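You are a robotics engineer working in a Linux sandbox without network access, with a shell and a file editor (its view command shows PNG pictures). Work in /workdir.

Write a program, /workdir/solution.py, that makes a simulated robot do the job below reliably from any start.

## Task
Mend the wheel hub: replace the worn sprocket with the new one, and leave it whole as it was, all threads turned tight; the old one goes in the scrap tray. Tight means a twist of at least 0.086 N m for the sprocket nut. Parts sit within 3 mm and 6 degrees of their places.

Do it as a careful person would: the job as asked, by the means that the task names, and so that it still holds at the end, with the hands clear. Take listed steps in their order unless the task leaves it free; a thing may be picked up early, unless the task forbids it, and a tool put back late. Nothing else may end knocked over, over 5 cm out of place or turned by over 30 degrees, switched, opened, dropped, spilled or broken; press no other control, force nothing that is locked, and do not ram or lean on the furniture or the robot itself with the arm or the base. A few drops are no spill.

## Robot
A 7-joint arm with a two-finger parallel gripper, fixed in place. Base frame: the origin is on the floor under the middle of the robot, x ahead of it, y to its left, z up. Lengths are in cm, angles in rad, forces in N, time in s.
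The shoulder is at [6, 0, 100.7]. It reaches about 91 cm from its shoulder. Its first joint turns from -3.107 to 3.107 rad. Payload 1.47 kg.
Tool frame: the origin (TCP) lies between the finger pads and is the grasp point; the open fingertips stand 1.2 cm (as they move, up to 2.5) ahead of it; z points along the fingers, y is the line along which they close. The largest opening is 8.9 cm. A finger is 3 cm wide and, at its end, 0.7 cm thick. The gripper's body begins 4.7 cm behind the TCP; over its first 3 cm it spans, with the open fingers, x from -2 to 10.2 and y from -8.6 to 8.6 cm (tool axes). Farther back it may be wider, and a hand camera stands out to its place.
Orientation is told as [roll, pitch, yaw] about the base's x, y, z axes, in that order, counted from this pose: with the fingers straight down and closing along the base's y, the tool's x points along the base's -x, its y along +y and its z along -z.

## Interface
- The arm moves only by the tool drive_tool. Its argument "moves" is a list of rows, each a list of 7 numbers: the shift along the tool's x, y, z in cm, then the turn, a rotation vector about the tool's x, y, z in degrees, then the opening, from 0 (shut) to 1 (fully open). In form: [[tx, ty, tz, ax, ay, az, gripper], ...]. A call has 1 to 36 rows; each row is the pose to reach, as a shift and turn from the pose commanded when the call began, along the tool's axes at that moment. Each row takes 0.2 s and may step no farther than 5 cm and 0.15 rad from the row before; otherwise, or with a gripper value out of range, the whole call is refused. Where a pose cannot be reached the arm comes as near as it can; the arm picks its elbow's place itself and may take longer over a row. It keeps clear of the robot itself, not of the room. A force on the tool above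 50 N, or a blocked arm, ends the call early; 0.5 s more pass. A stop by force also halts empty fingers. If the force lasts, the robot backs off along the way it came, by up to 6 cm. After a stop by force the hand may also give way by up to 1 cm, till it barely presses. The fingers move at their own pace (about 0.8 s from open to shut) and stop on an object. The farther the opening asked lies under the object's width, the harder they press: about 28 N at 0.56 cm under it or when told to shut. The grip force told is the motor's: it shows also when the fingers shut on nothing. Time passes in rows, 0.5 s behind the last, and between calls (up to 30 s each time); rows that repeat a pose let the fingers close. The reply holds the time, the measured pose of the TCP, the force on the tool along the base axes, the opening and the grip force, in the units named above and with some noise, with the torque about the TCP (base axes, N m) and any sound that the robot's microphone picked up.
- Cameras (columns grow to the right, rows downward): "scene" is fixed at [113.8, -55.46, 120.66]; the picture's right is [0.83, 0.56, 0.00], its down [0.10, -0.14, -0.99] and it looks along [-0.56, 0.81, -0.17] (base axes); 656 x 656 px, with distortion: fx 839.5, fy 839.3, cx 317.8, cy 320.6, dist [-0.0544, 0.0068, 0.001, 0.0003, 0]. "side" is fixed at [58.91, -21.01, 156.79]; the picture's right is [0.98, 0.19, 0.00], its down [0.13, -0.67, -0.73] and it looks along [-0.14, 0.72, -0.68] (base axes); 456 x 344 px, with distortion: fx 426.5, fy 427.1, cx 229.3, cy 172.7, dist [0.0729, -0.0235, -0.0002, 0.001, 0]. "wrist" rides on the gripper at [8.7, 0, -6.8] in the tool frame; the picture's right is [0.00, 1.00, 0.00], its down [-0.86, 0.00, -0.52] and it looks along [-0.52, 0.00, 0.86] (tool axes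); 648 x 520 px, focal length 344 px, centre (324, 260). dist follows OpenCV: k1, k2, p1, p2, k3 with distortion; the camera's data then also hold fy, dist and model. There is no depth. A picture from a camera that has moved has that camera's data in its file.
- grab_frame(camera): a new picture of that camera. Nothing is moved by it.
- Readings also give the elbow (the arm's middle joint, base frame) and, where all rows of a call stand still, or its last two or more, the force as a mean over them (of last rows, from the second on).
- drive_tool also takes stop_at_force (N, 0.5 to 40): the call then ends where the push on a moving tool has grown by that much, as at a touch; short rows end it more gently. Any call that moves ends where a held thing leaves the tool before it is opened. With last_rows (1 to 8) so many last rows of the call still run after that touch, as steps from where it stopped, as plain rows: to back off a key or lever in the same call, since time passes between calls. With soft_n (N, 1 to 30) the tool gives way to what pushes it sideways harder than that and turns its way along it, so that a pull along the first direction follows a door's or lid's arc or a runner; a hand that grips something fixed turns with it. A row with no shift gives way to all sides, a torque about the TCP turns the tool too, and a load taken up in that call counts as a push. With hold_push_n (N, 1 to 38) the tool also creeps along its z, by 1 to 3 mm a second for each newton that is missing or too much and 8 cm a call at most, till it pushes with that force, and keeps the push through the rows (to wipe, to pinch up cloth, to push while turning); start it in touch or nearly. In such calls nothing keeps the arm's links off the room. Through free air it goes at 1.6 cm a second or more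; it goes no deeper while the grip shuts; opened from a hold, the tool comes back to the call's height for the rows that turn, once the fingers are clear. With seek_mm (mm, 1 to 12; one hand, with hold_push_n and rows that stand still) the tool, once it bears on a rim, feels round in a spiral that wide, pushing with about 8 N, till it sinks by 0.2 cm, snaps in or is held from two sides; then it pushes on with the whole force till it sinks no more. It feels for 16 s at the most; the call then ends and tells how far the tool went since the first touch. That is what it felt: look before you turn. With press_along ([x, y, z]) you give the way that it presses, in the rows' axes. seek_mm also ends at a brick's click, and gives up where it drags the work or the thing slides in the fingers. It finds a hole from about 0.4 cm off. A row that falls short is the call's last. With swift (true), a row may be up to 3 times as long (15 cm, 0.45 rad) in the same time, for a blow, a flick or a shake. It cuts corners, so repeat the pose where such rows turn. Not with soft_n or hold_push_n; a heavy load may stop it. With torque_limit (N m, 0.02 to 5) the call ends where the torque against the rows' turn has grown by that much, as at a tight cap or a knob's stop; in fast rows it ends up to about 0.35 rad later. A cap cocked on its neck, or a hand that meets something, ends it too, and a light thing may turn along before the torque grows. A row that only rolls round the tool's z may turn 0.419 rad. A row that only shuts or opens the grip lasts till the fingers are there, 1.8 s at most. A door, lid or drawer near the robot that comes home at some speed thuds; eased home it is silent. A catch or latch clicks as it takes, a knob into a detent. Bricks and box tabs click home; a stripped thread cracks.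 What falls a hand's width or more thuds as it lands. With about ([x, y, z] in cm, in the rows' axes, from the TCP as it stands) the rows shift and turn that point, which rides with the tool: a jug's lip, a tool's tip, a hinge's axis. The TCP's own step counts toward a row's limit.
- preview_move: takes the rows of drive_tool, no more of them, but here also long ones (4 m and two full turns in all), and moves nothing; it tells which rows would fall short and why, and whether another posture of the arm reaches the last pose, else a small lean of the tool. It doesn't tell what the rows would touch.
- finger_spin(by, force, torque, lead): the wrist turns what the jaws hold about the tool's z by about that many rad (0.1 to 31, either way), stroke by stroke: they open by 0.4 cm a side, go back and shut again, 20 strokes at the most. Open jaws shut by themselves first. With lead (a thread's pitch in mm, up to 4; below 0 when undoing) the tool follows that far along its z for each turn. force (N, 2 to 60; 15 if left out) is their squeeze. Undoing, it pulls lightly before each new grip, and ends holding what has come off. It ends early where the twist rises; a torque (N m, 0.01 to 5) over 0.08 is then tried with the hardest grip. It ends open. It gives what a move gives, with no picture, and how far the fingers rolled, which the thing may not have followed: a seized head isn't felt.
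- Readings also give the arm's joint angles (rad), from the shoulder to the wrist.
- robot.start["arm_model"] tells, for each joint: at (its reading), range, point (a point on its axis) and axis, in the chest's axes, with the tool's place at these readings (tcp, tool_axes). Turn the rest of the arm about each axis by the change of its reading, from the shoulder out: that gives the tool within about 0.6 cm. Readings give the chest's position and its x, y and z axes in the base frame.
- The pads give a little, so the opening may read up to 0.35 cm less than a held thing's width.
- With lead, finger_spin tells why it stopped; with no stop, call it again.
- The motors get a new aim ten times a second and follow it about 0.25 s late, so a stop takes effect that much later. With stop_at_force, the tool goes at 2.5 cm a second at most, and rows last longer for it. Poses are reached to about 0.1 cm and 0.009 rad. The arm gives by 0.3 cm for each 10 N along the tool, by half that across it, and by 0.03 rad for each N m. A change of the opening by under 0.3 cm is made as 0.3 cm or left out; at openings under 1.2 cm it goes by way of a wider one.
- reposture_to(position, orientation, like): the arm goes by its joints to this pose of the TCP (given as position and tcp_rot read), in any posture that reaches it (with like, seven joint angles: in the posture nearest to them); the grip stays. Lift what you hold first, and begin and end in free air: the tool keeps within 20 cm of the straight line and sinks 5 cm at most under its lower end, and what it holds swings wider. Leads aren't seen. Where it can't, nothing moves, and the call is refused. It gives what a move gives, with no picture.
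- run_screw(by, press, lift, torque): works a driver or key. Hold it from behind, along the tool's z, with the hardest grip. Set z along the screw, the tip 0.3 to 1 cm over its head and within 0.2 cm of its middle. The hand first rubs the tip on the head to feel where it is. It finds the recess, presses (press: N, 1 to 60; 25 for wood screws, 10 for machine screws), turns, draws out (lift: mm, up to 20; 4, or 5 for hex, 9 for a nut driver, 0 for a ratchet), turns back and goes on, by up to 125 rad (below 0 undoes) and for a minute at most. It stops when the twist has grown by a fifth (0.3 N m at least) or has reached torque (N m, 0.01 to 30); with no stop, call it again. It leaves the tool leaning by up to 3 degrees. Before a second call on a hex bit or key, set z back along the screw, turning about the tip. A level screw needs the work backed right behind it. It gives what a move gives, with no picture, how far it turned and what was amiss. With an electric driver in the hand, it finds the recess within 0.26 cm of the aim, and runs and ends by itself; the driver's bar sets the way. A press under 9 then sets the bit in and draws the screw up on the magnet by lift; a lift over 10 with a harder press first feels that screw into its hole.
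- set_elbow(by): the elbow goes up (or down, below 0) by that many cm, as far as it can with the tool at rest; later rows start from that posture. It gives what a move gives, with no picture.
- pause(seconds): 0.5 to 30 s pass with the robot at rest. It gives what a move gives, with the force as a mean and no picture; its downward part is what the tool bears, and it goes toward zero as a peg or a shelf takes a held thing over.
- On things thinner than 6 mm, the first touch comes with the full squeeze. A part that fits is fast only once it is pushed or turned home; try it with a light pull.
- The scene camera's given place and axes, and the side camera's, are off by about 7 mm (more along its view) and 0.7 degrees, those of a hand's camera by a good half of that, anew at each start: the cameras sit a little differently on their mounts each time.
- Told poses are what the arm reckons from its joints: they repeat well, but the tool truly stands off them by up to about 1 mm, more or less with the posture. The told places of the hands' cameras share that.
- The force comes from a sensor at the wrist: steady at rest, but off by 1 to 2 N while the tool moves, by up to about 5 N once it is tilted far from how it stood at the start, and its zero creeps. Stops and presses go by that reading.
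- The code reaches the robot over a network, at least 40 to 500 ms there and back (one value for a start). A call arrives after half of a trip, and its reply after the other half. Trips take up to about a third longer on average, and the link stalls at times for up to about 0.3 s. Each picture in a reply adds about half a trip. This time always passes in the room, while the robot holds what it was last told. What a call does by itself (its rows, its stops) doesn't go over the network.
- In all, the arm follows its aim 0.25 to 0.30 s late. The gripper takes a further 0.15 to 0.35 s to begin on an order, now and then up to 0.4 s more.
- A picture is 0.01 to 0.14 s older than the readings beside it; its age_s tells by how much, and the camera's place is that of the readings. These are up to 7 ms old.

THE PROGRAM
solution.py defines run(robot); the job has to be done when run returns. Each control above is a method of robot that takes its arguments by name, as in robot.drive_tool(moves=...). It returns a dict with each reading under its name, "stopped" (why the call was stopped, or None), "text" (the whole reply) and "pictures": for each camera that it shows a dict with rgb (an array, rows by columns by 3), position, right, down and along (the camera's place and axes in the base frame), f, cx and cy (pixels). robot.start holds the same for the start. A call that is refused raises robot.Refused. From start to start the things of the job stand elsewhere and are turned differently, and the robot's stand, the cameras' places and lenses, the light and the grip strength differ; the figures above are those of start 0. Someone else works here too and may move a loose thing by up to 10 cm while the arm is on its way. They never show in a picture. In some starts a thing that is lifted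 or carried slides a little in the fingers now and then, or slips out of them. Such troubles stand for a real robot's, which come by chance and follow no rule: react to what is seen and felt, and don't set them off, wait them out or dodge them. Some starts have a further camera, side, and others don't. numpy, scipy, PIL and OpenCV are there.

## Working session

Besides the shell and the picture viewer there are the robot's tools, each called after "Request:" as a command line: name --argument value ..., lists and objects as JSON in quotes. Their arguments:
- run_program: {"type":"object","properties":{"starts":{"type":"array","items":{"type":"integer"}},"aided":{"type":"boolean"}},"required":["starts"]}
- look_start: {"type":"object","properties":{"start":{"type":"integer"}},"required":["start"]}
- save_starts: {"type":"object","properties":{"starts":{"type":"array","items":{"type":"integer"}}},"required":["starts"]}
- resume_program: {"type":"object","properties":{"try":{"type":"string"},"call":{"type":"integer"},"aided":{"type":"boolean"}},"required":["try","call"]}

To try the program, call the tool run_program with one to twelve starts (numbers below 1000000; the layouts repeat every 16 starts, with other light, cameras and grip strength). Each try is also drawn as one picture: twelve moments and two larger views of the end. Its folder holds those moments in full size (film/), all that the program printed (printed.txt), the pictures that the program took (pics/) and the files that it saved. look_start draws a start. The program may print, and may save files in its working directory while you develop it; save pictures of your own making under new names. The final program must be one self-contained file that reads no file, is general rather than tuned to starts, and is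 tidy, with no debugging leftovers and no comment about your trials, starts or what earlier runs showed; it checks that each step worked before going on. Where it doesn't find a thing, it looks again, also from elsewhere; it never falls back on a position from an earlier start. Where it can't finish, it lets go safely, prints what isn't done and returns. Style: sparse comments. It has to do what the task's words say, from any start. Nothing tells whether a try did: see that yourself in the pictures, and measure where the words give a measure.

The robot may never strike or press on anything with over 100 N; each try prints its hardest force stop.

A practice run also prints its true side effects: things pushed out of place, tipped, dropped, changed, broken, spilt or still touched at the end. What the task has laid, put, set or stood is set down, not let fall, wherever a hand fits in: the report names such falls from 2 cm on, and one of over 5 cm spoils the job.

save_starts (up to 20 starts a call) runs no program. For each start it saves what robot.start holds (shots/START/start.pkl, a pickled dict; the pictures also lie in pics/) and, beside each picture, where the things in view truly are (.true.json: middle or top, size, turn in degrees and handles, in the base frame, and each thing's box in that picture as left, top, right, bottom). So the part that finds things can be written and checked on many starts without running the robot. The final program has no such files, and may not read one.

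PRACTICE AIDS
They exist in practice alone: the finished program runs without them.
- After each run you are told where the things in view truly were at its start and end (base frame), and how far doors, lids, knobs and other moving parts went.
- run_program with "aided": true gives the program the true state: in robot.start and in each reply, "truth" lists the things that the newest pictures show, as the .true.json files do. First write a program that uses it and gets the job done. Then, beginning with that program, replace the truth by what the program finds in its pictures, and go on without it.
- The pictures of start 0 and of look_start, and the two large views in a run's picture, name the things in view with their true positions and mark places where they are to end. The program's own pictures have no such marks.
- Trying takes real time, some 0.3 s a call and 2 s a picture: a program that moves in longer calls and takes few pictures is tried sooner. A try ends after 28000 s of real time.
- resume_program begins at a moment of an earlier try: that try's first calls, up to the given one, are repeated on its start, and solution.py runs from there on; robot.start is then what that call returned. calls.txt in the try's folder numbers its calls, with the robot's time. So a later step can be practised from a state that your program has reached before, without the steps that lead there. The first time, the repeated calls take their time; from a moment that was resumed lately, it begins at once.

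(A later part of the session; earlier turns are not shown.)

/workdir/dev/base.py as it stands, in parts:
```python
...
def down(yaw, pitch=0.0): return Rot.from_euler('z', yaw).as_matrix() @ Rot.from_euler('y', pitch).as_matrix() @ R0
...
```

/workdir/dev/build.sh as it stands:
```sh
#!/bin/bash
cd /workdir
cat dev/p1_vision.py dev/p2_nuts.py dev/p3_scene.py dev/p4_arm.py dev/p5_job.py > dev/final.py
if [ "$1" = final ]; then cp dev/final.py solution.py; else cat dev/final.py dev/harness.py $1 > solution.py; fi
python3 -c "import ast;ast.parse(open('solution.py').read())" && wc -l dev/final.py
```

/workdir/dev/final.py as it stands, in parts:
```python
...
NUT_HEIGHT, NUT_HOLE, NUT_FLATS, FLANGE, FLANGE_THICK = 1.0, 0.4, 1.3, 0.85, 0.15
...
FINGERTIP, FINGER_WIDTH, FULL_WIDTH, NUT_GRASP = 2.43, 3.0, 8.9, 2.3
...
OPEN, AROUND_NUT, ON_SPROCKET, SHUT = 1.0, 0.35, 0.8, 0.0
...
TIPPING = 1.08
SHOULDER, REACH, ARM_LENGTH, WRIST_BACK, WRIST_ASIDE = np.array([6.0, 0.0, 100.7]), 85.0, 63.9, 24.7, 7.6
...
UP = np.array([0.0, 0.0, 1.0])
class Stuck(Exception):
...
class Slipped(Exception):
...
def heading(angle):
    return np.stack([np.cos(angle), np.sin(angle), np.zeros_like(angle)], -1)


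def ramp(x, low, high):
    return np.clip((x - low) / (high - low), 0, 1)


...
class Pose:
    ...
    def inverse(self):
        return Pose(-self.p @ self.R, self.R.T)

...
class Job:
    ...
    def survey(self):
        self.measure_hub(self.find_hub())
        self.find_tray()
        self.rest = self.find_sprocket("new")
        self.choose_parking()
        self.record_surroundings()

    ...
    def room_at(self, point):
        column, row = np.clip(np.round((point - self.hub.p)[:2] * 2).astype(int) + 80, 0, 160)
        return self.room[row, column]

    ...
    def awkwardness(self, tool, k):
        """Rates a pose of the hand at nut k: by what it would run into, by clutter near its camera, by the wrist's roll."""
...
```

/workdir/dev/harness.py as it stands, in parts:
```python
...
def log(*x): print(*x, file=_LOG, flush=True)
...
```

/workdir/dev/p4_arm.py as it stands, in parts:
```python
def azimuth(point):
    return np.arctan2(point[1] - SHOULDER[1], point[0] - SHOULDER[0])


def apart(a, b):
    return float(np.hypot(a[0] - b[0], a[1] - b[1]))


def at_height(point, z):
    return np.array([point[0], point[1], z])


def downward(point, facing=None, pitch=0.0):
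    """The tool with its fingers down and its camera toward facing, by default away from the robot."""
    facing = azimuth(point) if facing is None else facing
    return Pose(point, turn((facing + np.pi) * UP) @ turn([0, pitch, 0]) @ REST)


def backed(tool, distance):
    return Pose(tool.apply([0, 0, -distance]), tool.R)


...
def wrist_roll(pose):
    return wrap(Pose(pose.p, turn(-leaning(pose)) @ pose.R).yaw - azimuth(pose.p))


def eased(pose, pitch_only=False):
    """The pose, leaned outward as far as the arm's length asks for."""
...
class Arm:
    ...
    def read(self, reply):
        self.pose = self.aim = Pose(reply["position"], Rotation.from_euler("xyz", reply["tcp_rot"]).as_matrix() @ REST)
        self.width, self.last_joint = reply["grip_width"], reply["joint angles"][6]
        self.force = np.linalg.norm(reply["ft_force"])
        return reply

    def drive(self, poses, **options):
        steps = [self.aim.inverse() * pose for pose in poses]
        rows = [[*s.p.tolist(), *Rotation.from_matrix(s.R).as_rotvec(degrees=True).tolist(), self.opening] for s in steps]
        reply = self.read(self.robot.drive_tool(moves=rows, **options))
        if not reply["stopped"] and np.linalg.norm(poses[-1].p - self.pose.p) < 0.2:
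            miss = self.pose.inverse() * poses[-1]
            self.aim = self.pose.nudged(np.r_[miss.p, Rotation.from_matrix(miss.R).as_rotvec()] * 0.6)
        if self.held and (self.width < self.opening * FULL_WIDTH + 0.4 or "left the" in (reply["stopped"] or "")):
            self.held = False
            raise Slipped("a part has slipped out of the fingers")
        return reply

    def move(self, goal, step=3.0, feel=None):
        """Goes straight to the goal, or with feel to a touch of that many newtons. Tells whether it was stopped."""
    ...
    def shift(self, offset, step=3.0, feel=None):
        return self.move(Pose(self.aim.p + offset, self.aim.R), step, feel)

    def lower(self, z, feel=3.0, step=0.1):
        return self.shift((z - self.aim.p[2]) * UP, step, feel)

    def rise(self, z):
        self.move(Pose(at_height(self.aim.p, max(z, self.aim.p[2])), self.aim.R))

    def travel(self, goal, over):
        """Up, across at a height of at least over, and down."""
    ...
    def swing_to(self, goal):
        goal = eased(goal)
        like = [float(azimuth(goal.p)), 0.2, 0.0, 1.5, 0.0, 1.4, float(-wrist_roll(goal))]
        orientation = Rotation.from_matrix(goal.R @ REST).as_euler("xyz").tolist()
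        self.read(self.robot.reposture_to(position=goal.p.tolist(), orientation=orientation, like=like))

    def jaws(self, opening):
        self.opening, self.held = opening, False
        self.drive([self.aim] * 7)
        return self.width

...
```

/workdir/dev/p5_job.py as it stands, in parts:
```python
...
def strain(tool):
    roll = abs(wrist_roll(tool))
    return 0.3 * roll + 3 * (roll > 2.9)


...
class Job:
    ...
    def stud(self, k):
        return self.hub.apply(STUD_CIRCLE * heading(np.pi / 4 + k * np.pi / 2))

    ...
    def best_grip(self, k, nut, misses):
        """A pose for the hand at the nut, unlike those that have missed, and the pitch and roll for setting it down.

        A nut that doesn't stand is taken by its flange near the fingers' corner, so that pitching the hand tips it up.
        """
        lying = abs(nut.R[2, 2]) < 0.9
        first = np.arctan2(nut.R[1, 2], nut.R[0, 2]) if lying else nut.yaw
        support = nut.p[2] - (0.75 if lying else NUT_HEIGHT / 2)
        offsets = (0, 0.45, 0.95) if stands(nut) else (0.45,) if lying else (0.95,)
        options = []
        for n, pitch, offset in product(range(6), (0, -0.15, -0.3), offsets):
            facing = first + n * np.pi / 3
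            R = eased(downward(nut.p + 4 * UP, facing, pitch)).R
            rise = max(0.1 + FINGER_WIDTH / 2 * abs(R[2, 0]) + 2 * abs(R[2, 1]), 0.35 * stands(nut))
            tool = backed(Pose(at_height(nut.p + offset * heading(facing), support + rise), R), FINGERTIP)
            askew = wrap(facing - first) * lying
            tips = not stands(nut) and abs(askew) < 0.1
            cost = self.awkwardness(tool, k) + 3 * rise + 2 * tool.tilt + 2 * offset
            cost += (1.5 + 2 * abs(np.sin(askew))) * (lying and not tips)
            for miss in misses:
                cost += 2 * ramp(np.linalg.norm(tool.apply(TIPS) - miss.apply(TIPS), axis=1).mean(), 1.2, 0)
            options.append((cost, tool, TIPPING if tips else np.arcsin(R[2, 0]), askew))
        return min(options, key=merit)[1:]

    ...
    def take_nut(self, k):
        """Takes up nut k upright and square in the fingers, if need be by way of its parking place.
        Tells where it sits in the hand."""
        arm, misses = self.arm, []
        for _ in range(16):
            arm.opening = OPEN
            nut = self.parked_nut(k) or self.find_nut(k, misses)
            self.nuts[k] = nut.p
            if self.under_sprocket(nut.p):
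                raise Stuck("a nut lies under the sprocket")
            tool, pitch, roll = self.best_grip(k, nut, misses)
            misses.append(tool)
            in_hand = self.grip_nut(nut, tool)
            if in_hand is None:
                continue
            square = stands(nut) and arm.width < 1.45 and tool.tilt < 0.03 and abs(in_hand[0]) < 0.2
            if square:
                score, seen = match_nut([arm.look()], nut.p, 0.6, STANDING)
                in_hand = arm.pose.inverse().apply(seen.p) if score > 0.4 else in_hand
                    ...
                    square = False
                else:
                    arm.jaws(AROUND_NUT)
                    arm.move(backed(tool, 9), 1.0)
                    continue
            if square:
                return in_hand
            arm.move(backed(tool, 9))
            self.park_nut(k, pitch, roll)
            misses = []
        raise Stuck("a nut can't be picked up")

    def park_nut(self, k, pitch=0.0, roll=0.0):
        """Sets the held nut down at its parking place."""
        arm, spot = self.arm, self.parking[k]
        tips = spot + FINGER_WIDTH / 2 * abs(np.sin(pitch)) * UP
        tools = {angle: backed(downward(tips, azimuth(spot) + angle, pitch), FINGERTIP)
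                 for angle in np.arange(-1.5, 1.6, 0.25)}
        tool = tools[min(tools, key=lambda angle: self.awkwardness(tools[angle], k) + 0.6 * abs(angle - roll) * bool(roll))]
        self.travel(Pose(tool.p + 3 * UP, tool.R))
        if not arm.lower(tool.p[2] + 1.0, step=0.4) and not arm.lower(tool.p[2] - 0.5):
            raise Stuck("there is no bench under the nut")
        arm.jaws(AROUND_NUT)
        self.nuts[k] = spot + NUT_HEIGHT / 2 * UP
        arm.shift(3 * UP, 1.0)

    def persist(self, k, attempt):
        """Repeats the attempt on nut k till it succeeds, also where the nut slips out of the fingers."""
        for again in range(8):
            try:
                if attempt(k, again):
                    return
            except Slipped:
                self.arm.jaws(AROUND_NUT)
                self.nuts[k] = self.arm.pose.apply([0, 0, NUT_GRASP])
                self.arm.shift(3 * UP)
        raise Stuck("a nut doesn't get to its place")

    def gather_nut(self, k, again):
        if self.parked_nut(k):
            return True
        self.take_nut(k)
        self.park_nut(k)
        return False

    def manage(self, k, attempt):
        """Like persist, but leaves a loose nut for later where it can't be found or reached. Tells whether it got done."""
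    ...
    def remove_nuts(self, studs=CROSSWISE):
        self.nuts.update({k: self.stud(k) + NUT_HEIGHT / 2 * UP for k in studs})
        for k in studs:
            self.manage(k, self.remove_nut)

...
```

```bash
cd /workdir && python3 - <<'E'
p='dev/p4_arm.py'; s=open(p).read()
a=s[s.index("    def drive(self, poses"):s.index("        reply = self.read(self.robot.drive_tool(")]
s=s.replace(a,'''    def rows(self, poses):
        steps = [self.aim.inverse() * pose for pose in poses]
        return [[*s.p.tolist(), *Rotation.from_matrix(s.R).as_rotvec(degrees=True).tolist(), self.opening] for s in steps]

    def drive(self, poses, **options):
''').replace("self.robot.drive_tool(moves=rows, **options)","self.robot.drive_tool(moves=self.rows(poses), **options)")
open(p,'w').write(s)
E
sed -n 48,100p dev/p4_arm.py
cat > dev/x_map.py <<'E'

def _exp(robot):
    job = Job(robot); arm = job.arm
    job.survey()
    bench = job.bench
    az = azimuth(job.parking[2])
    for r in (34, 38, 44, 50, 57, 64, 70):
        spot = at_height(SHOULDER + r * heading(az), bench)
        if job.room_at(spot) < 2: log('R', r, 'no room'); continue
        for angle in (0, 0.3, -0.3, 0.6, -0.6, 1.0, -1.0, 1.4, -1.4):
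            tips = spot + (FINGER_WIDTH / 2 * np.sin(TIPPING) + 1.0) * UP
            tool = backed(downward(tips, az + angle, TIPPING), FINGERTIP)
            awk = job.awkwardness(tool, 0)
            if awk > 1.5: log('R', r, angle, 'awkward', round(awk, 1)); continue
            arm.opening = 0.2
            try:
                job.travel(downward(at_height(spot, job.top + 6)))
                job.travel(tool); ok = 'ok'
            except Stuck as e: ok = str(e)
            q = robot.last['joint angles']; miss = np.linalg.norm(arm.pose.p - tool.p); tilt = arm.pose.tilt; el = robot.last['elbow'][2]
            try:
                arm.shift(3 * UP, 1.0); job.travel(downward(at_height(spot, job.top + 6))); back = 'ok'
            except Stuck as e: back = str(e)
            q2 = robot.last['joint angles']
            log('R', r, angle, f'awk {awk:.1f}', ok, f'miss {miss:.2f} tilt {tilt:.2f} elbow {el:.0f}', np.round(q[2:], 1), back, np.round(q2[2:], 1))
            if abs(q2[4]) > 0.8 or abs(q2[2]) > 0.5: arm.rise(job.top + 20); arm.swing_to(downward(at_height(spot, job.top + 20))); log('R swung', np.round(robot.last['joint angles'], 1))
    arm.rise(job.top + 15)
_run = _exp
E
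dev/build.sh dev/x_map.py
```

```text
class Arm:
    def __init__(self, robot):
        self.robot = robot
        self.mount, self.camera_offset, self.cast = np.zeros(6), np.zeros(3), None
        self.opening, self.held = OPEN, False
        self.read(robot.start)

    def read(self, reply):
        self.pose = self.aim = Pose(reply["position"], Rotation.from_euler("xyz", reply["tcp_rot"]).as_matrix() @ REST)
        self.width, self.last_joint = reply["grip_width"], reply["joint angles"][6]
        self.force = np.linalg.norm(reply["ft_force"])
        return reply

    def rows(self, poses):
        steps = [self.aim.inverse() * pose for pose in poses]
        return [[*s.p.tolist(), *Rotation.from_matrix(s.R).as_rotvec(degrees=True).tolist(), self.opening] for s in steps]

    def drive(self, poses, **options):
        reply = self.read(self.robot.drive_tool(moves=self.rows(poses), **options))
        if not reply["stopped"] and np.linalg.norm(poses[-1].p - self.pose.p) < 0.2:
            miss = self.pose.inverse() * poses[-1]
            self.aim = self.pose.nudged(np.r_[miss.p, Rotation.from_matrix(miss.R).as_rotvec()] * 0.6)
        if self.held and (self.width < self.opening * FULL_WIDTH + 0.4 or "left the" in (reply["stopped"] or "")):
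            self.held = False
            raise Slipped("a part has slipped out of the fingers")
        return reply

    def move(self, goal, step=3.0, feel=None):
        """Goes straight to the goal, or with feel to a touch of that many newtons. Tells whether it was stopped."""
        start = self.aim
        roll = wrap(wrist_roll(start) + self.last_joint) - self.last_joint
        swing = wrist_roll(goal) - roll + wrap(azimuth(goal.p) - azimuth(start.p))
        first, last, count = leaning(start), leaning(goal), 1
        while True:
            path = [eased(Pose(start.p + t * (goal.p - start.p),
                               turn(first + t * (last - first)) @ turn(t * swing * UP) @ turn(-first) @ start.R))
                    for t in np.arange(1, count + 1) / count]
            strides = [Rotation.from_matrix(a.R.T @ b.R).magnitude() for a, b in zip([start] + path, path)]
            needed = max(np.linalg.norm(goal.p - start.p) / step, count * max(strides) / 0.135, abs(swing) / 0.135)
            if needed <= count or count > 300:
                break
            count = int(needed) + 1
        options = {"stop_at_force": feel} if feel else {}
        for part in np.array_split(path, int(max(count / 34, abs(swing) / 2.4)) + 1):
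            if self.drive([*part, part[-1]], **options)["stopped"]:
                return True
            if np.linalg.norm(self.pose.p - part[-1].p) > 0.3:
                break
        return False

    def reach(self, goal, within=0.4, step=3.0):
        for _ in range(5):
1255 dev/final.py
```

Request:
run_program --starts '[313,312]' --aided true

```text
start 313: the program ran to its end; ended at 624 s after 305 calls; force stops 0; side effects: none; picture: runs/026_start313/film.png
truly, at the start (base frame, cm): new sprocket middle [60.5, 11.0, 81.5], turned -45.0 degrees; sprocket nut middle [49.9, -13.4, 90.3], turned -90.0 degrees; sprocket nut middle [49.9, -7.6, 90.3], turned -90.0 degrees; sprocket nut middle [44.1, -7.6, 90.3], turned -90.0 degrees; sprocket nut middle [44.1, -13.4, 90.3], turned -90.0 degrees; worn sprocket middle [47.0, -10.5, 89.5], turned -90.0 degrees; scrap tray top [40.5, 11.0, 80.4], turned -90.0 degrees
truly, at the end (base frame, cm): new sprocket middle [60.5, 11.0, 81.5], turned -45.0 degrees; sprocket nut middle [49.9, -13.4, 90.3], turned -90.0 degrees; sprocket nut middle [49.9, -7.6, 90.3], turned -90.0 degrees; sprocket nut middle [44.1, -7.6, 90.3], turned -90.0 degrees; sprocket nut middle [44.1, -13.4, 90.3], turned -90.0 degrees; worn sprocket middle [47.0, -10.5, 89.5], turned -90.0 degrees; scrap tray top [40.5, 11.0, 80.4], turned -90.0 degrees; wire hook middle [84.3, -52.6, 80.2], turned -90.0 degrees; drain pan middle [68.2, -72.7, 82.6], turned -90.0 degrees; wheel hub leaflet middle [84.8, -9.0, 93.3], turned -80.0 degrees

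start 312: the program ran to its end; ended at 401 s after 193 calls; force stops 0; side effects: none; picture: runs/026_start312/film.png
truly, at the start (base frame, cm): new sprocket middle [56.2, 50.6, 81.5], turned 0.0 degrees; sprocket nut middle [66.0, 25.8, 90.3], turned -45.0 degrees; sprocket nut middle [61.9, 29.9, 90.3], turned -45.0 degrees; sprocket nut middle [57.8, 25.8, 90.3], turned -45.0 degrees; sprocket nut middle [61.9, 21.7, 90.3], turned -45.0 degrees; worn sprocket middle [61.9, 25.8, 89.5], turned -45.0 degrees; scrap tray top [42.1, 36.4, 80.4], turned -45.0 degrees; scrap tray middle [42.1, 36.4, 81.5], turned -45.0 degrees
truly, at the end (base frame, cm): new sprocket middle [56.2, 50.6, 81.5], turned 0.0 degrees; sprocket nut middle [66.0, 25.8, 90.3], turned -45.0 degrees; sprocket nut middle [61.9, 29.9, 90.3], turned -45.0 degrees; sprocket nut middle [57.8, 25.8, 90.3], turned -45.0 degrees; sprocket nut middle [61.9, 21.7, 90.3], turned -45.0 degrees; worn sprocket middle [61.9, 25.8, 89.5], turned -45.0 degrees; scrap tray top [42.1, 36.4, 80.4], turned -45.0 degrees
```

```bash
cd /workdir && for s in 313 312; do grep "^R " runs/026_start$s/log.txt | sed 's/  */ /g' | cut -c1-150; echo; done
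```

```text
R 34 0 awk 0.0 the arm can't get to where it has to miss 4.93 tilt 1.00 elbow 127 [-0.3 3. -3. 0.2 2.8] the arm can't get to where it has to [-0.7 3.1
R swung [-0.6 -0.5 -0. 2.1 -0. 1.5 0. ]
R 34 0.3 awk 0.1 the arm can't get to where it has to miss 10.90 tilt 0.96 elbow 106 [-1.4 3.2 -1.6 0.5 0.2] ok [-0.9 2.4 -0.7 1.3 0.6]
R swung [-0.6 -0.5 -0. 2.1 -0. 1.5 0. ]
R 34 -0.3 awk 0.1 the arm can't get to where it has to miss 10.63 tilt 0.97 elbow 120 [-0.3 3.2 -1.6 0.5 1.6] ok [-0.8 2.5 -0.5 1.2 0.4]
R swung [-0.6 -0.5 -0. 2.1 -0. 1.5 0. ]
R 34 0.6 awk 0.2 ok miss 0.05 tilt 1.09 elbow 130 [ 0.2 3. 1.8 1. -2.7] ok [ 1. 2.4 0.7 1.3 -0.6]
R swung [-0.6 -0.5 -0. 2.1 -0. 1.5 0. ]
R 34 -0.6 awk 0.2 ok miss 0.13 tilt 1.08 elbow 130 [ 0.3 3. -1.8 0.9 2.8] ok [-0.7 2.5 -0.4 1.2 0.3]
R swung [-0.6 -0.5 -0. 2.1 -0. 1.5 0. ]
R 34 1.0 awk 0.3 ok miss 0.03 tilt 1.08 elbow 119 [-1.6 2.8 0.4 0.5 -2.1] ok [0. 2.5 0. 1.1 0. ]
R 34 -1.0 awkward 4.5
R 34 1.4 awk 0.4 ok miss 0.05 tilt 1.08 elbow 126 [-1. 2.4 1.1 1.6 -2.8] ok [ 0. 2.5 -0. 1.1 0. ]
R 34 -1.4 awkward 40.5
R 38 0 awk 0.0 ok miss 0.04 tilt 1.08 elbow 120 [-1.6 3. -3.1 0.7 2.1] ok [-0.8 2.4 -0.3 1.1 0.3]
R swung [-0.6 -0.3 -0. 2. -0. 1.5 0. ]
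R 38 0.3 awk 0.1 ok miss 0.08 tilt 1.08 elbow 102 [-2. 2.9 -2.7 0.3 0.8] ok [-1. 2.3 -0.5 1.2 0.4]
R swung [-0.6 -0.3 -0. 2. -0. 1.5 0. ]
R 38 -0.3 awk 0.1 ok miss 0.09 tilt 1.08 elbow 130 [-0.3 3. -2.4 0.8 2.8] ok [-0.7 2.4 -0.3 1.1 0.2]
R swung [-0.6 -0.3 -0. 2. -0. 1.5 0. ]
R 38 0.6 awk 0.2 ok miss 0.06 tilt 1.08 elbow 111 [-1.7 3. 0.3 -0.3 -1.9] ok [0. 2.4 0. 1.1 0. ]
R 38 -0.6 awk 0.4 ok miss 0.07 tilt 1.08 elbow 130 [ 0.5 2.9 -1.9 0.9 2.8] ok [-0.5 2.4 -0.2 1.1 0.2]
R swung [-0.6 -0.3 -0. 2. -0. 1.5 0. ]
R 38 1.0 awk 0.3 ok miss 0.03 tilt 1.09 elbow 125 [-1.7 2.7 1. 0.7 -2.5] ok [-0. 2.4 -0. 1.1 0. ]
R 38 -1.0 awkward 26.9
R 38 1.4 awk 0.4 ok miss 0.09 tilt 1.08 elbow 126 [-0.7 2.3 1.1 1.5 -2.8] ok [-0. 2.4 -0. 1.1 0. ]
R 38 -1.4 awkward 53.4
R 44 0 awk 0.0 ok miss 0.05 tilt 1.08 elbow 123 [ 0. 2.9 0. -1.4 -0. ] ok [-0. 2.2 0. 1.1 0. ]
R 44 0.3 awk 0.1 ok miss 0.04 tilt 1.08 elbow 111 [-1.9 3. -0. -0.9 -1.3] ok [ 0. 2.2 0. 1.1 -0. ]
R 44 -0.3 awk 0.1 ok miss 0.06 tilt 1.08 elbow 130 [-0. 2.8 -2.5 0.7 2.9] ok [-0.5 2.2 -0.1 1.1 0. ]
R swung [-0.6 -0.1 -0. 1.8 -0. 1.5 0. ]
R 44 0.6 awk 0.2 ok miss 0.13 tilt 1.08 elbow 127 [-1.7 2.7 1.9 0.5 -2.9] ok [-0. 2.2 -0. 1.1 0. ]
R 44 -0.6 awkward 14.9
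R 44 1.0 awk 0.3 ok miss 0.07 tilt 1.08 elbow 128 [-0.6 2.5 1.5 1.2 -2.6] ok [-0. 2.2 -0. 1.1 0. ]
R 44 -1.0 awkward 54.2
R 44 1.4 awk 0.4 ok miss 0.02 tilt 1.08 elbow 125 [-0.3 2.1 1.1 1.4 -2.6] ok [-0. 2.2 -0. 1.1 0. ]
R 44 -1.4 awkward 40.4
R 50 0 awk 0.0 ok miss 0.03 tilt 1.08 elbow 123 [ 0. 2.7 0. -1.2 -0. ] ok [-0. 1.9 0. 1.1 -0. ]
R 50 0.3 awk 0.1 ok miss 0.06 tilt 1.08 elbow 129 [-0.6 2.6 2.5 0.7 -2.8] ok [-0.1 1.9 0. 1.1 0. ]
R 50 -0.3 awkward 2.7
R 50 0.6 awk 0.2 ok miss 0.05 tilt 1.08 elbow 128 [-0.5 2.5 2. 0.9 -2.6] ok [-0.1 1.9 0. 1.1 -0. ]
R 50 -0.6 awkward 27.8
R 50 1.0 awk 0.3 ok miss 0.07 tilt 1.08 elbow 126 [-0.3 2.3 1.5 1.1 -2.6] ok [-0.1 1.9 0. 1.1 -0. ]
R 50 -1.0 awkward 28.1
R 50 1.4 awk 0.4 ok miss 0.05 tilt 1.08 elbow 123 [-0.1 1.9 1.1 1.4 -2.5] ok [-0.1 1.9 0. 1.1 -0. ]
R 50 -1.4 awkward 26.9
R 57 0 awk 0.2 ok miss 0.06 tilt 1.08 elbow 122 [-0.1 2.5 -0. -1. 0. ] ok [ 0. 1.6 -0. 1.2 0. ]
R 57 0.3 awk 0.2 ok miss 0.04 tilt 1.08 elbow 127 [ 0.1 2.3 2.5 0.6 -2.8] ok [ 0. 1.6 -0. 1.2 0. ]
R 57 -0.3 awkward 2.4
R 57 0.6 awk 0.2 ok miss 0.04 tilt 1.08 elbow 126 [ 0.2 2.3 2. 0.7 -2.6] ok [ 0.1 1.6 -0. 1.2 0. ]
R 57 -0.6 awkward 4.3
R 57 1.0 awk 0.3 ok miss 0.05 tilt 1.08 elbow 124 [ 0.3 2.1 1.4 0.9 -2.4] ok [ 0.1 1.6 -0. 1.2 0. ]
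R 57 -1.0 awkward 7.6
R 57 1.4 awk 0.4 ok miss 0.08 tilt 1.08 elbow 119 [ 0.4 1.7 0.9 1.2 -2.3] ok [ 0.1 1.6 -0. 1.2 0. ]
R 57 -1.4 awk 0.7 ok miss 0.06 tilt 1.08 elbow 119 [-0.2 1.7 -1. 1.3 2.3] ok [ 0.1 1.6 -0. 1.2 0. ]
R 64 0 awk 0.6 ok miss 0.06 tilt 1.08 elbow 120 [-0.1 2.3 -0. -0.9 0.1] ok [ 0.2 1.2 -0.1 1.3 0.1]
R 64 0.3 awk 0.6 ok miss 0.10 tilt 1.08 elbow 108 [ 1.3 2.3 0.3 -0.7 -1.5] ok [ 0.1 1.2 -0.1 1.3 0. ]
R 64 -0.3 awkward 2.4
R 64 0.6 awk 0.6 ok miss 0.04 tilt 1.08 elbow 122 [ 0.7 2. 1.8 0.4 -2.6] ok [ 0.1 1.2 -0.1 1.3 0. ]
R 64 -0.6 awk 0.9 ok miss 0.05 tilt 1.08 elbow 124 [-0.3 2. -1.9 0.6 2.5] ok [ 0.1 1.2 -0.1 1.3 0. ]
R 64 1.0 awk 0.7 ok miss 0.06 tilt 1.08 elbow 119 [ 0.7 1.8 1.1 0.7 -2.2] ok [ 0.1 1.2 -0.1 1.3 0. ]
R 64 -1.0 awk 1.0 ok miss 0.05 tilt 1.08 elbow 120 [-0.3 1.8 -1.3 0.9 2.3] ok [ 0.1 1.2 -0. 1.3 0. ]
R 64 1.4 awk 0.8 ok miss 0.07 tilt 1.08 elbow 113 [ 0.6 1.4 0.6 1.2 -2.1] ok [ 0.1 1.2 -0. 1.3 0. ]
R 64 -1.4 awk 1.1 ok miss 0.07 tilt 1.08 elbow 114 [-0.4 1.3 -0.8 1.2 2.1] ok [ 0.1 1.2 -0.1 1.3 0. ]
R 70 no room

R 34 no room
R 38 no room
R 44 no room
R 50 0 awk 0.0 ok miss 0.10 tilt 1.08 elbow 123 [ 0.1 2.7 0. -1.2 -0.1] ok [-0.1 1.9 0. 1.1 -0. ]
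R 50 0.3 awk 0.1 ok miss 0.05 tilt 1.08 elbow 105 [-1.8 2.7 0.3 -0.9 -1.6] ok [-0.1 1.9 0. 1.1 -0. ]
R 50 -0.3 awk 0.1 ok miss 0.10 tilt 1.08 elbow 129 [ 0.4 2.6 -2.5 0.7 2.8] ok [-0. 1.9 0. 1.1 -0. ]
R 50 0.6 awk 0.2 ok miss 0.04 tilt 1.08 elbow 129 [-0.4 2.5 2. 0.9 -2.6] ok [-0. 1.9 0. 1.1 0. ]
R 50 -0.6 awk 0.2 ok miss 0.06 tilt 1.08 elbow 128 [ 0.4 2.5 -2. 0.9 2.7] ok [0. 1.9 0. 1.1 0. ]
R 50 1.0 awk 0.3 ok miss 0.03 tilt 1.08 elbow 127 [-0.2 2.3 1.5 1.1 -2.6] ok [ 0. 1.9 -0. 1.1 0. ]
R 50 -1.0 awk 0.5 ok miss 0.09 tilt 1.08 elbow 126 [ 0.1 2.3 -1.5 1.1 2.6] ok [-0. 1.9 0. 1.1 -0. ]
R 50 1.4 awk 0.4 ok miss 0.07 tilt 1.08 elbow 123 [-0. 1.9 1.1 1.4 -2.5] ok [ 0. 1.9 -0. 1.1 0. ]
R 50 -1.4 awkward 5.2
R 57 0 awk 0.0 ok miss 0.07 tilt 1.08 elbow 122 [-0.1 2.5 -0. -1. 0. ] ok [-0.1 1.6 0. 1.2 -0. ]
R 57 0.3 awk 0.1 ok miss 0.03 tilt 1.08 elbow 127 [-0. 2.3 2.5 0.6 -2.8] ok [-0. 1.6 0. 1.2 -0. ]
R 57 -0.3 awk 0.1 ok miss 0.03 tilt 1.08 elbow 127 [-0.1 2.3 -2.5 0.6 2.8] ok [-0.1 1.6 0. 1.2 -0. ]
R 57 0.6 awk 0.2 ok miss 0.06 tilt 1.08 elbow 127 [-0. 2.3 2. 0.8 -2.6] ok [-0.1 1.6 0. 1.2 -0. ]
R 57 -0.6 awk 0.2 ok miss 0.03 tilt 1.08 elbow 127 [-0.1 2.3 -2. 0.7 2.6] ok [-0.1 1.6 0. 1.2 -0. ]
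R 57 1.0 awk 0.3 ok miss 0.05 tilt 1.08 elbow 124 [ 0.1 2. 1.4 1. -2.4] ok [-0.1 1.6 0. 1.2 -0. ]
R 57 -1.0 awkward 19.8
R 57 1.4 awk 0.4 ok miss 0.06 tilt 1.08 elbow 119 [ 0.2 1.7 1. 1.3 -2.3] ok [-0. 1.6 0. 1.2 -0. ]
R 57 -1.4 awkward 58.1
R 64 0 awk 0.0 ok miss 0.03 tilt 1.08 elbow 120 [ 0.1 2.3 0. -0.9 -0.1] ok [-0.2 1.2 0.1 1.3 -0. ]
R 64 0.3 awk 0.1 ok miss 0.10 tilt 1.08 elbow 125 [ 0.2 2.1 2.5 0.5 -2.8] ok [-0.1 1.2 0.1 1.3 -0. ]
R 64 -0.3 awk 0.1 ok miss 0.05 tilt 1.08 elbow 106 [-1.3 2.2 -0.4 -0.7 1.7] ok [-0.1 1.2 0. 1.3 -0. ]
R 64 0.6 awk 0.2 ok miss 0.06 tilt 1.08 elbow 123 [ 0.4 2. 1.9 0.6 -2.6] ok [-0. 1.2 0. 1.3 -0. ]
R 64 -0.6 awkward 16.1
R 64 1.0 awk 0.3 ok miss 0.06 tilt 1.08 elbow 120 [ 0.4 1.8 1.2 0.8 -2.3] ok [-0. 1.2 0. 1.3 -0. ]
R 64 -1.0 awkward 56.5
R 64 1.4 awk 0.4 ok miss 0.09 tilt 1.08 elbow 113 [ 0.5 1.4 0.7 1.2 -2.1] ok [-0. 1.2 0. 1.3 -0. ]
R 64 -1.4 awkward 43.9
R 70 0 awk 0.0 ok miss 0.03 tilt 1.08 elbow 118 [ 0. 2. 0. -0.7 -0. ] ok [ 0. 0.8 -0. 1.4 -0. ]
R 70 0.3 awk 0.1 ok miss 0.07 tilt 1.08 elbow 109 [ 1.2 2. 0.3 -0.6 -1.4] ok [-0.1 0.8 0.1 1.4 -0. ]
R 70 -0.3 awkward 2.7
R 70 0.6 awk 0.2 ok miss 0.10 tilt 1.08 elbow 118 [ 0.7 1.8 1.6 0.3 -2.4] ok [-0.1 0.8 0.1 1.4 -0. ]
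R 70 -0.6 awkward 30.1
R 70 1.0 awk 0.3 ok miss 0.10 tilt 1.08 elbow 115 [ 0.6 1.5 1. 0.8 -2.1] ok [-0.1 0.8 0. 1.4 -0. ]
R 70 -1.0 awkward 29.2
R 70 1.4 awk 0.4 ok miss 0.04 tilt 1.08 elbow 106 [ 0.6 0.9 0.5 1.3 -1.9] ok [-0. 0.8 0. 1.4 -0. ]
R 70 -1.4 awkward 29.2
```

```bash
cd /workdir && python3 - <<'E'
def sub(path, pairs):
    s=open(path).read()
    for a,b in pairs:
        assert s.count(a)==1,(path,a)
        s=s.replace(a,b)
    open(path,'w').write(s)
sub('dev/p4_arm.py',[('''    def rows(self, poses):
        steps = [self.aim.inverse() * pose for pose in poses]
        return [[*s.p.tolist(), *Rotation.from_matrix(s.R).as_rotvec(degrees=True).tolist(), self.opening] for s in steps]

    def drive(self, poses, **options):
        reply = self.read(self.robot.drive_tool(moves=self.rows(poses), **options))
''','''    def drive(self, poses, **options):
        steps = [self.aim.inverse() * pose for pose in poses]
        rows = [[*s.p.tolist(), *Rotation.from_matrix(s.R).as_rotvec(degrees=True).tolist(), self.opening] for s in steps]
        reply = self.read(self.robot.drive_tool(moves=rows, **options))
''')])
s=open('dev/p5_job.py').read()
old=s[s.index("    def park_nut("):s.index("    def persist(")]
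sub('dev/p5_job.py',[
('''    roll = abs(wrist_roll(tool))
    return 0.3 * roll + 3 * (roll > 2.9)
''','''    """Rates a pose by the wrist's roll, and by its outward lean, which takes the wrist through its singularity."""
    roll = abs(wrist_roll(tool))
    return 0.3 * roll + 3 * (roll > 2.9) + 3 * ramp(tool.R[:, 2] @ heading(azimuth(tool.p)), 0.5, 0.8)
'''),
(old,'''    def park_nut(self, k, pitch=0.0, askew=0.0):
        """Sets the held nut down at its parking place. One that is held askew is turned to suit the next grip."""
        arm, spot = self.arm, self.parking[k]

        def hand(facing):
            return backed(downward(spot + FINGER_WIDTH / 2 * abs(np.sin(pitch)) * UP, facing, pitch), FINGERTIP)

        def cost(facing):
            tool = hand(facing)
            lean = (tool.inverse() * eased(tool)).tilt
            return self.awkwardness(tool, k) + 2 * self.awkwardness(hand(facing - askew), k) + 20 * lean

        for tool in map(hand, sorted(azimuth(spot) + np.arange(-2.75, 2.8, 0.25), key=cost)[:3]):
            self.travel(Pose(tool.p + 3 * UP, tool.R))
            if arm.lower(tool.p[2] + 1.0, step=0.4) or arm.lower(tool.p[2] - 0.5):
                arm.jaws(AROUND_NUT)
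                self.nuts[k] = spot + NUT_HEIGHT / 2 * UP
                arm.shift(3 * UP, 1.0)
                return
        raise Stuck("a nut can't be set down")

'''),
("tool, pitch, roll = self.best_grip","tool, pitch, askew = self.best_grip"),
("self.park_nut(k, pitch, roll)","self.park_nut(k, pitch, askew)"),
('"""A pose for the hand at the nut, unlike those that have missed, and the pitch and roll for setting it down.',
 '"""A pose for the hand at the nut, unlike those that have missed; the pitch to set it down at; how askew it is held.'),
])
E
cat > dev/x_rec2.py <<'E'

def _exp(robot):
    job = Job(robot); arm = job.arm
    job.survey()
    rng = np.random.default_rng(int(abs(job.hub.p[0] * 1e5)))
    job.nuts = {k: job.stud(k) + 0.5 * UP for k in range(4)}
    k = int(rng.choice([0, 0, 1, 2, 3])); j = k + 1 if k < 2 else k - 1
    job.remove_nuts([j, k])
    n = 0
    while robot.last['clock'] < 1700:
        n += 1; t0 = robot.last['clock']
        def attempt(k, again):
            if again: return job.gather_nut(k, again)
            job.take_nut(k)
            a, b = at_height(job.stud(k), job.top + 5.5), at_height(job.parking[k], job.top + 5.5)
            ts = [t for t in np.linspace(0, 1, 30) if apart(a + t * (b - a), job.hub.p) > 9]
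            p = a + rng.choice(ts) * (b - a); mode = rng.choice(['still', 'move', 'pitch', 'pitch'])
            if mode == 'pitch':
                job.travel(downward(at_height(b + np.r_[rng.uniform(-2, 2, 2), 0], job.bench + rng.uniform(6, 12)), azimuth(b) + rng.choice([1.0, 1.5, 2.0, 2.5]), rng.uniform(0.3, 0.5)))
            else:
                job.travel(downward(p))
            if mode == 'move':
                d = (b - a) / np.linalg.norm(b - a) * 3 * rng.choice([-1, 1])
                arm.move(Pose(p - d * 2, arm.aim.R))
                arm.read(robot.drive_tool(moves=[[*(arm.aim.R.T @ d * i).tolist(), 0, 0, 0, 0.35] for i in (1, 2, 3, 4, 4)]))
            log('DROP', n, mode, arm.pose.p, 'r', round(apart(arm.pose.p, job.hub.p), 1))
            arm.held = False
            raise Slipped('x')
        ok = job.manage(k, attempt)
        log('RECOVERED' if ok else 'LOST', n, round(robot.last['clock'] - t0), np.round(robot.last['joint angles'], 1))
        if not ok: break
    job.gather_nuts = None
    log('OTHER', job.manage(j, job.gather_nut))
    arm.rise(job.top + 12)
_run = _exp
E
dev/build.sh dev/x_rec2.py
```

```text
1261 dev/final.py
```

Request:
run_program --starts '[329,322,318,321,327,328,325,335]' --aided true

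```text
start 329: the program ran to its end; ended at 996 s after 411 calls; force stops 0; side effects: none; picture: runs/027_start329/film.png
truly, at the start (base frame, cm): new sprocket middle [60.5, 11.0, 81.5], turned -45.0 degrees; sprocket nut middle [49.9, -13.4, 90.3], turned -90.0 degrees; sprocket nut middle [49.9, -7.6, 90.3], turned -90.0 degrees; sprocket nut middle [44.1, -7.6, 90.3], turned -90.0 degrees; sprocket nut middle [44.1, -13.4, 90.3], turned -90.0 degrees; worn sprocket middle [47.0, -10.5, 89.5], turned -90.0 degrees; scrap tray top [40.5, 11.0, 80.4], turned -90.0 degrees; scrap tray middle [40.5, 11.0, 81.5], turned -90.0 degrees; sprocket rest middle [60.5, 11.0, 80.6], turned -90.0 degrees
truly, at the end (base frame, cm): new sprocket middle [60.5, 11.0, 81.5], turned -45.0 degrees; sprocket nut middle [49.9, -13.4, 90.3], turned -90.0 degrees; sprocket nut middle [49.9, -7.6, 90.3], turned -90.0 degrees; sprocket nut middle [38.7, -26.0, 80.5], turned 111.0 degrees; sprocket nut middle [39.6, -14.1, 81.6], turned 153.0 degrees; worn sprocket middle [47.0, -10.5, 89.5], turned -90.0 degrees; scrap tray top [40.5, 11.0, 80.4], turned -90.0 degrees; scrap tray middle [40.5, 11.0, 81.5], turned -90.0 degrees

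start 322: the program ran to its end; ended at 1096 s after 392 calls; force stops 4, the hardest at 70 N; side effects: none; picture: runs/027_start322/film.png
truly, at the start (base frame, cm): new sprocket middle [60.5, 11.0, 81.5], turned -45.0 degrees; sprocket nut middle [49.9, -13.4, 90.3], turned -90.0 degrees; sprocket nut middle [49.9, -7.6, 90.3], turned -90.0 degrees; sprocket nut middle [44.1, -7.6, 90.3], turned -90.0 degrees; sprocket nut middle [44.1, -13.4, 90.3], turned -90.0 degrees; worn sprocket middle [47.0, -10.5, 89.5], turned -90.0 degrees; scrap tray top [40.5, 11.0, 80.4], turned -90.0 degrees; scrap tray middle [40.5, 11.0, 81.5], turned -90.0 degrees
truly, at the end (base frame, cm): new sprocket middle [60.5, 11.0, 81.5], turned -45.0 degrees; sprocket nut middle [45.9, -17.7, 81.3], turned 44.0 degrees; sprocket nut middle [49.9, -7.6, 90.3], turned -91.0 degrees; sprocket nut middle [44.1, -7.6, 90.3], turned -88.0 degrees; sprocket nut middle [41.4, -27.1, 80.5], turned 113.0 degrees; worn sprocket middle [47.0, -10.5, 89.5], turned -90.0 degrees; scrap tray top [40.5, 11.0, 80.4], turned -90.0 degrees; scrap tray middle [40.5, 11.0, 81.5], turned -90.0 degrees

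start 318: the program ran to its end; ended at 1784 s after 938 calls; force stops 0; side effects: none; picture: runs/027_start318/film.png
truly, at the start (base frame, cm): new sprocket middle [60.5, 6.0, 81.5], turned -45.0 degrees; sprocket nut middle [49.9, -18.4, 90.3], turned -90.0 degrees; sprocket nut middle [49.9, -12.6, 90.3], turned -90.0 degrees; sprocket nut middle [44.1, -12.6, 90.3], turned -90.0 degrees; sprocket nut middle [44.1, -18.4, 90.3], turned -90.0 degrees; worn sprocket middle [47.0, -15.5, 89.5], turned -90.0 degrees; scrap tray top [40.5, 6.0, 80.4], turned -90.0 degrees; scrap tray middle [40.5, 6.0, 81.5], turned -90.0 degrees; sprocket rest middle [60.5, 6.0, 80.6], turned -90.0 degrees
truly, at the end (base frame, cm): new sprocket middle [60.5, 6.0, 81.5], turned -45.0 degrees; sprocket nut middle [49.9, -18.4, 90.3], turned -90.0 degrees; sprocket nut middle [49.9, -12.6, 90.3], turned -90.0 degrees; sprocket nut middle [38.6, -31.0, 80.5], turned 106.0 degrees; sprocket nut middle [42.5, -32.6, 80.5], turned 168.0 degrees; worn sprocket middle [47.0, -15.5, 89.5], turned -90.0 degrees; scrap tray top [40.5, 6.0, 80.4], turned -90.0 degrees; scrap tray middle [40.5, 6.0, 81.5], turned -90.0 degrees

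start 321: the program ran to its end; ended at 554 s after 139 calls; force stops 0; side effects: none; picture: runs/027_start321/film.png
truly, at the start (base frame, cm): new sprocket middle [60.5, 1.2, 81.5], turned -43.0 degrees; sprocket nut middle [49.9, -23.4, 90.3], turned -90.0 degrees; sprocket nut middle [49.9, -17.6, 90.3], turned -90.0 degrees; sprocket nut middle [44.1, -17.6, 90.3], turned -90.0 degrees; sprocket nut middle [44.1, -23.4, 90.3], turned -90.0 degrees; worn sprocket middle [47.0, -20.5, 89.5], turned -90.0 degrees; scrap tray top [40.5, 1.0, 80.4], turned -90.0 degrees
truly, at the end (base frame, cm): new sprocket middle [60.5, 1.2, 81.5], turned -43.0 degrees; sprocket nut middle [49.9, -23.4, 90.3], turned -90.0 degrees; sprocket nut middle [75.1, -55.5, 80.8], turned 143.0 degrees; sprocket nut middle [38.8, -35.9, 80.5], turned 162.0 degrees; sprocket nut middle [44.1, -23.4, 90.3], turned -90.0 degrees; worn sprocket middle [47.0, -20.5, 89.5], turned -90.0 degrees; scrap tray top [40.5, 1.0, 80.4], turned -90.0 degrees; scrap tray middle [40.5, 1.0, 81.5], turned -90.0 degrees

start 327: the program ran to its end; ended at 917 s after 324 calls; force stops 1, the hardest at 57 N; side effects: none; picture: runs/027_start327/film.png
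truly, at the start (base frame, cm): new sprocket middle [49.1, 50.6, 81.5], turned 0.0 degrees; sprocket nut middle [58.9, 25.8, 90.3], turned -45.0 degrees; sprocket nut middle [54.8, 29.9, 90.3], turned -45.0 degrees; sprocket nut middle [50.7, 25.8, 90.3], turned -45.0 degrees; sprocket nut middle [54.8, 21.7, 90.3], turned -45.0 degrees; worn sprocket middle [54.8, 25.8, 89.5], turned -45.0 degrees; scrap tray top [35.0, 36.4, 80.4], turned -45.0 degrees; scrap tray middle [35.0, 36.4, 81.5], turned -45.0 degrees
truly, at the end (base frame, cm): new sprocket middle [49.1, 50.6, 81.5], turned 0.0 degrees; sprocket nut middle [58.9, 25.8, 90.3], turned -45.0 degrees; sprocket nut middle [59.4, 20.5, 81.3], turned -66.0 degrees; sprocket nut middle [58.4, 8.7, 80.5], turned 100.0 degrees; sprocket nut middle [54.8, 21.7, 90.3], turned -45.0 degrees; worn sprocket middle [54.8, 25.8, 89.5], turned -45.0 degrees; scrap tray top [35.0, 36.4, 80.4], turned -45.0 degrees; scrap tray middle [35.0, 36.4, 81.5], turned -45.0 degrees

start 328: the program ran to its end; ended at 1875 s after 936 calls; force stops 0; side effects: none; picture: runs/027_start328/film.png
truly, at the start (base frame, cm): new sprocket middle [56.2, 50.6, 81.5], turned 0.0 degrees; sprocket nut middle [66.0, 25.8, 90.3], turned -45.0 degrees; sprocket nut middle [61.9, 29.9, 90.3], turned -45.0 degrees; sprocket nut middle [57.8, 25.8, 90.3], turned -45.0 degrees; sprocket nut middle [61.9, 21.7, 90.3], turned -45.0 degrees; worn sprocket middle [61.9, 25.8, 89.5], turned -45.0 degrees; scrap tray top [42.1, 36.4, 80.4], turned -45.0 degrees; scrap tray middle [42.1, 36.4, 81.5], turned -45.0 degrees
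truly, at the end (base frame, cm): new sprocket middle [56.2, 50.6, 81.5], turned 0.0 degrees; sprocket nut middle [66.0, 25.8, 90.3], turned -45.0 degrees; sprocket nut middle [61.9, 29.9, 90.3], turned -45.0 degrees; sprocket nut middle [67.8, 9.4, 80.5], turned 158.0 degrees; sprocket nut middle [71.5, 11.2, 80.5], turned -81.0 degrees; worn sprocket middle [61.9, 25.8, 89.5], turned -45.0 degrees; scrap tray top [42.1, 36.4, 80.4], turned -45.0 degrees; scrap tray middle [42.1, 36.4, 81.5], turned -45.0 degrees

start 325: the program ran to its end; ended at 524 s after 121 calls; force stops 3, the hardest at 60 N; side effects: none; picture: runs/027_start325/film.png
truly, at the start (base frame, cm): new sprocket middle [42.1, 50.6, 81.5], turned 0.0 degrees; sprocket nut middle [51.8, 25.8, 90.3], turned -45.0 degrees; sprocket nut middle [47.7, 29.9, 90.3], turned -45.0 degrees; sprocket nut middle [43.6, 25.8, 90.3], turned -45.0 degrees; sprocket nut middle [47.7, 21.7, 90.3], turned -45.0 degrees; worn sprocket middle [47.7, 25.8, 89.5], turned -45.0 degrees; scrap tray top [27.9, 36.4, 80.4], turned -45.0 degrees; scrap tray middle [27.9, 36.4, 81.5], turned -45.0 degrees
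truly, at the end (base frame, cm): new sprocket middle [42.1, 50.6, 81.5], turned 0.0 degrees; sprocket nut middle [53.2, 21.2, 81.3], turned -62.0 degrees; sprocket nut middle [47.7, 29.9, 90.3], turned -46.0 degrees; sprocket nut middle [43.6, 25.8, 90.3], turned -44.0 degrees; sprocket nut middle [56.4, 10.5, 80.5], turned 162.0 degrees; worn sprocket middle [47.7, 25.8, 89.5], turned -45.0 degrees; scrap tray top [27.9, 36.4, 80.4], turned -45.0 degrees; scrap tray middle [27.9, 36.4, 81.5], turned -45.0 degrees

start 335: the program ran to its end; ended at 2064 s after 876 calls; force stops 0; side effects: none; picture: runs/027_start335/film.png
truly, at the start (base frame, cm): new sprocket middle [4.0, 60.5, 81.5], turned 45.0 degrees; sprocket nut middle [28.4, 49.9, 90.3], turned 0.0 degrees; sprocket nut middle [22.6, 49.9, 90.3], turned 0.0 degrees; sprocket nut middle [22.6, 44.1, 90.3], turned 0.0 degrees; sprocket nut middle [28.4, 44.1, 90.3], turned 0.0 degrees; worn sprocket middle [25.5, 47.0, 89.5], turned 0.0 degrees; scrap tray top [4.0, 40.5, 80.4], turned 0.0 degrees; scrap tray middle [4.0, 40.5, 81.5], turned 0.0 degrees; sprocket rest middle [4.0, 60.5, 80.6], turned 0.0 degrees
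truly, at the end (base frame, cm): new sprocket middle [4.0, 60.5, 81.5], turned 45.0 degrees; sprocket nut middle [28.4, 49.9, 90.3], turned 0.0 degrees; sprocket nut middle [22.6, 49.9, 90.3], turned 0.0 degrees; sprocket nut middle [43.0, 46.2, 80.5], turned 22.0 degrees; sprocket nut middle [42.3, 42.0, 80.5], turned -41.0 degrees; worn sprocket middle [25.5, 47.0, 89.5], turned 0.0 degrees; scrap tray top [4.0, 40.5, 80.4], turned 0.0 degrees; scrap tray middle [4.0, 40.5, 81.5], turned 0.0 degrees; wheel hub leaflet middle [28.4, 82.5, 93.3], turned -4.0 degrees
```

```bash
cd /workdir; for d in runs/027_*; do echo "$d: $(grep -h '^RECOVERED\|^LOST\|^OTHER' $d/log.txt | awk '{printf "%s%s ", substr($1,1,1), ($1=="OTHER"?$2:$3)}') tips $(grep -c 'park_nut (., 1.08' $d/log.txt) turns $(grep 'park_nut (., -\?0\...,' $d/log.txt | grep -vc ', -\?0.00)')"; grep -h '!!' $d/log.txt | grep -v Slipped | cut -c1-120 | head -3; done
```

```text
runs/027_start318: R81 R192 R598 R214 R67 R182 OTrue  tips 7 turns 1
runs/027_start321: L94 OTrue  tips 0 turns 0
     !! find_nut (0,) Stuck("a nut can't be found")
     !! take_nut (0,) Stuck("a nut can't be found")
runs/027_start322: R288 L325 OTrue  tips 1 turns 1
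     !! find_nut (3,) Stuck("something is in the arm's way")
     !! take_nut (3,) Stuck("something is in the arm's way")
runs/027_start325: L68 OTrue  tips 0 turns 0
     !! find_nut (3,) Stuck("something is in the arm's way")
     !! take_nut (3,) Stuck("something is in the arm's way")
runs/027_start327: R88 L109 OTrue  tips 1 turns 0
     !! grip_nut (<<run_path>.Pose object at 0x7f7ee5700470>,) Stuck("something is in the arm's way")
     !! take_nut (0,) Stuck("something is in the arm's way")
runs/027_start328: R96 R75 R189 R93 R196 R242 R100 R212 R210 OTrue  tips 9 turns 0
runs/027_start329: L538 OTrue  tips 0 turns 0
     !! find_nut (2,) Stuck("a nut can't be found")
     !! take_nut (2,) Stuck("a nut can't be found")
runs/027_start335: R105 R229 R238 R163 R89 R113 R27 R278 OTrue  tips 9 turns 1
```

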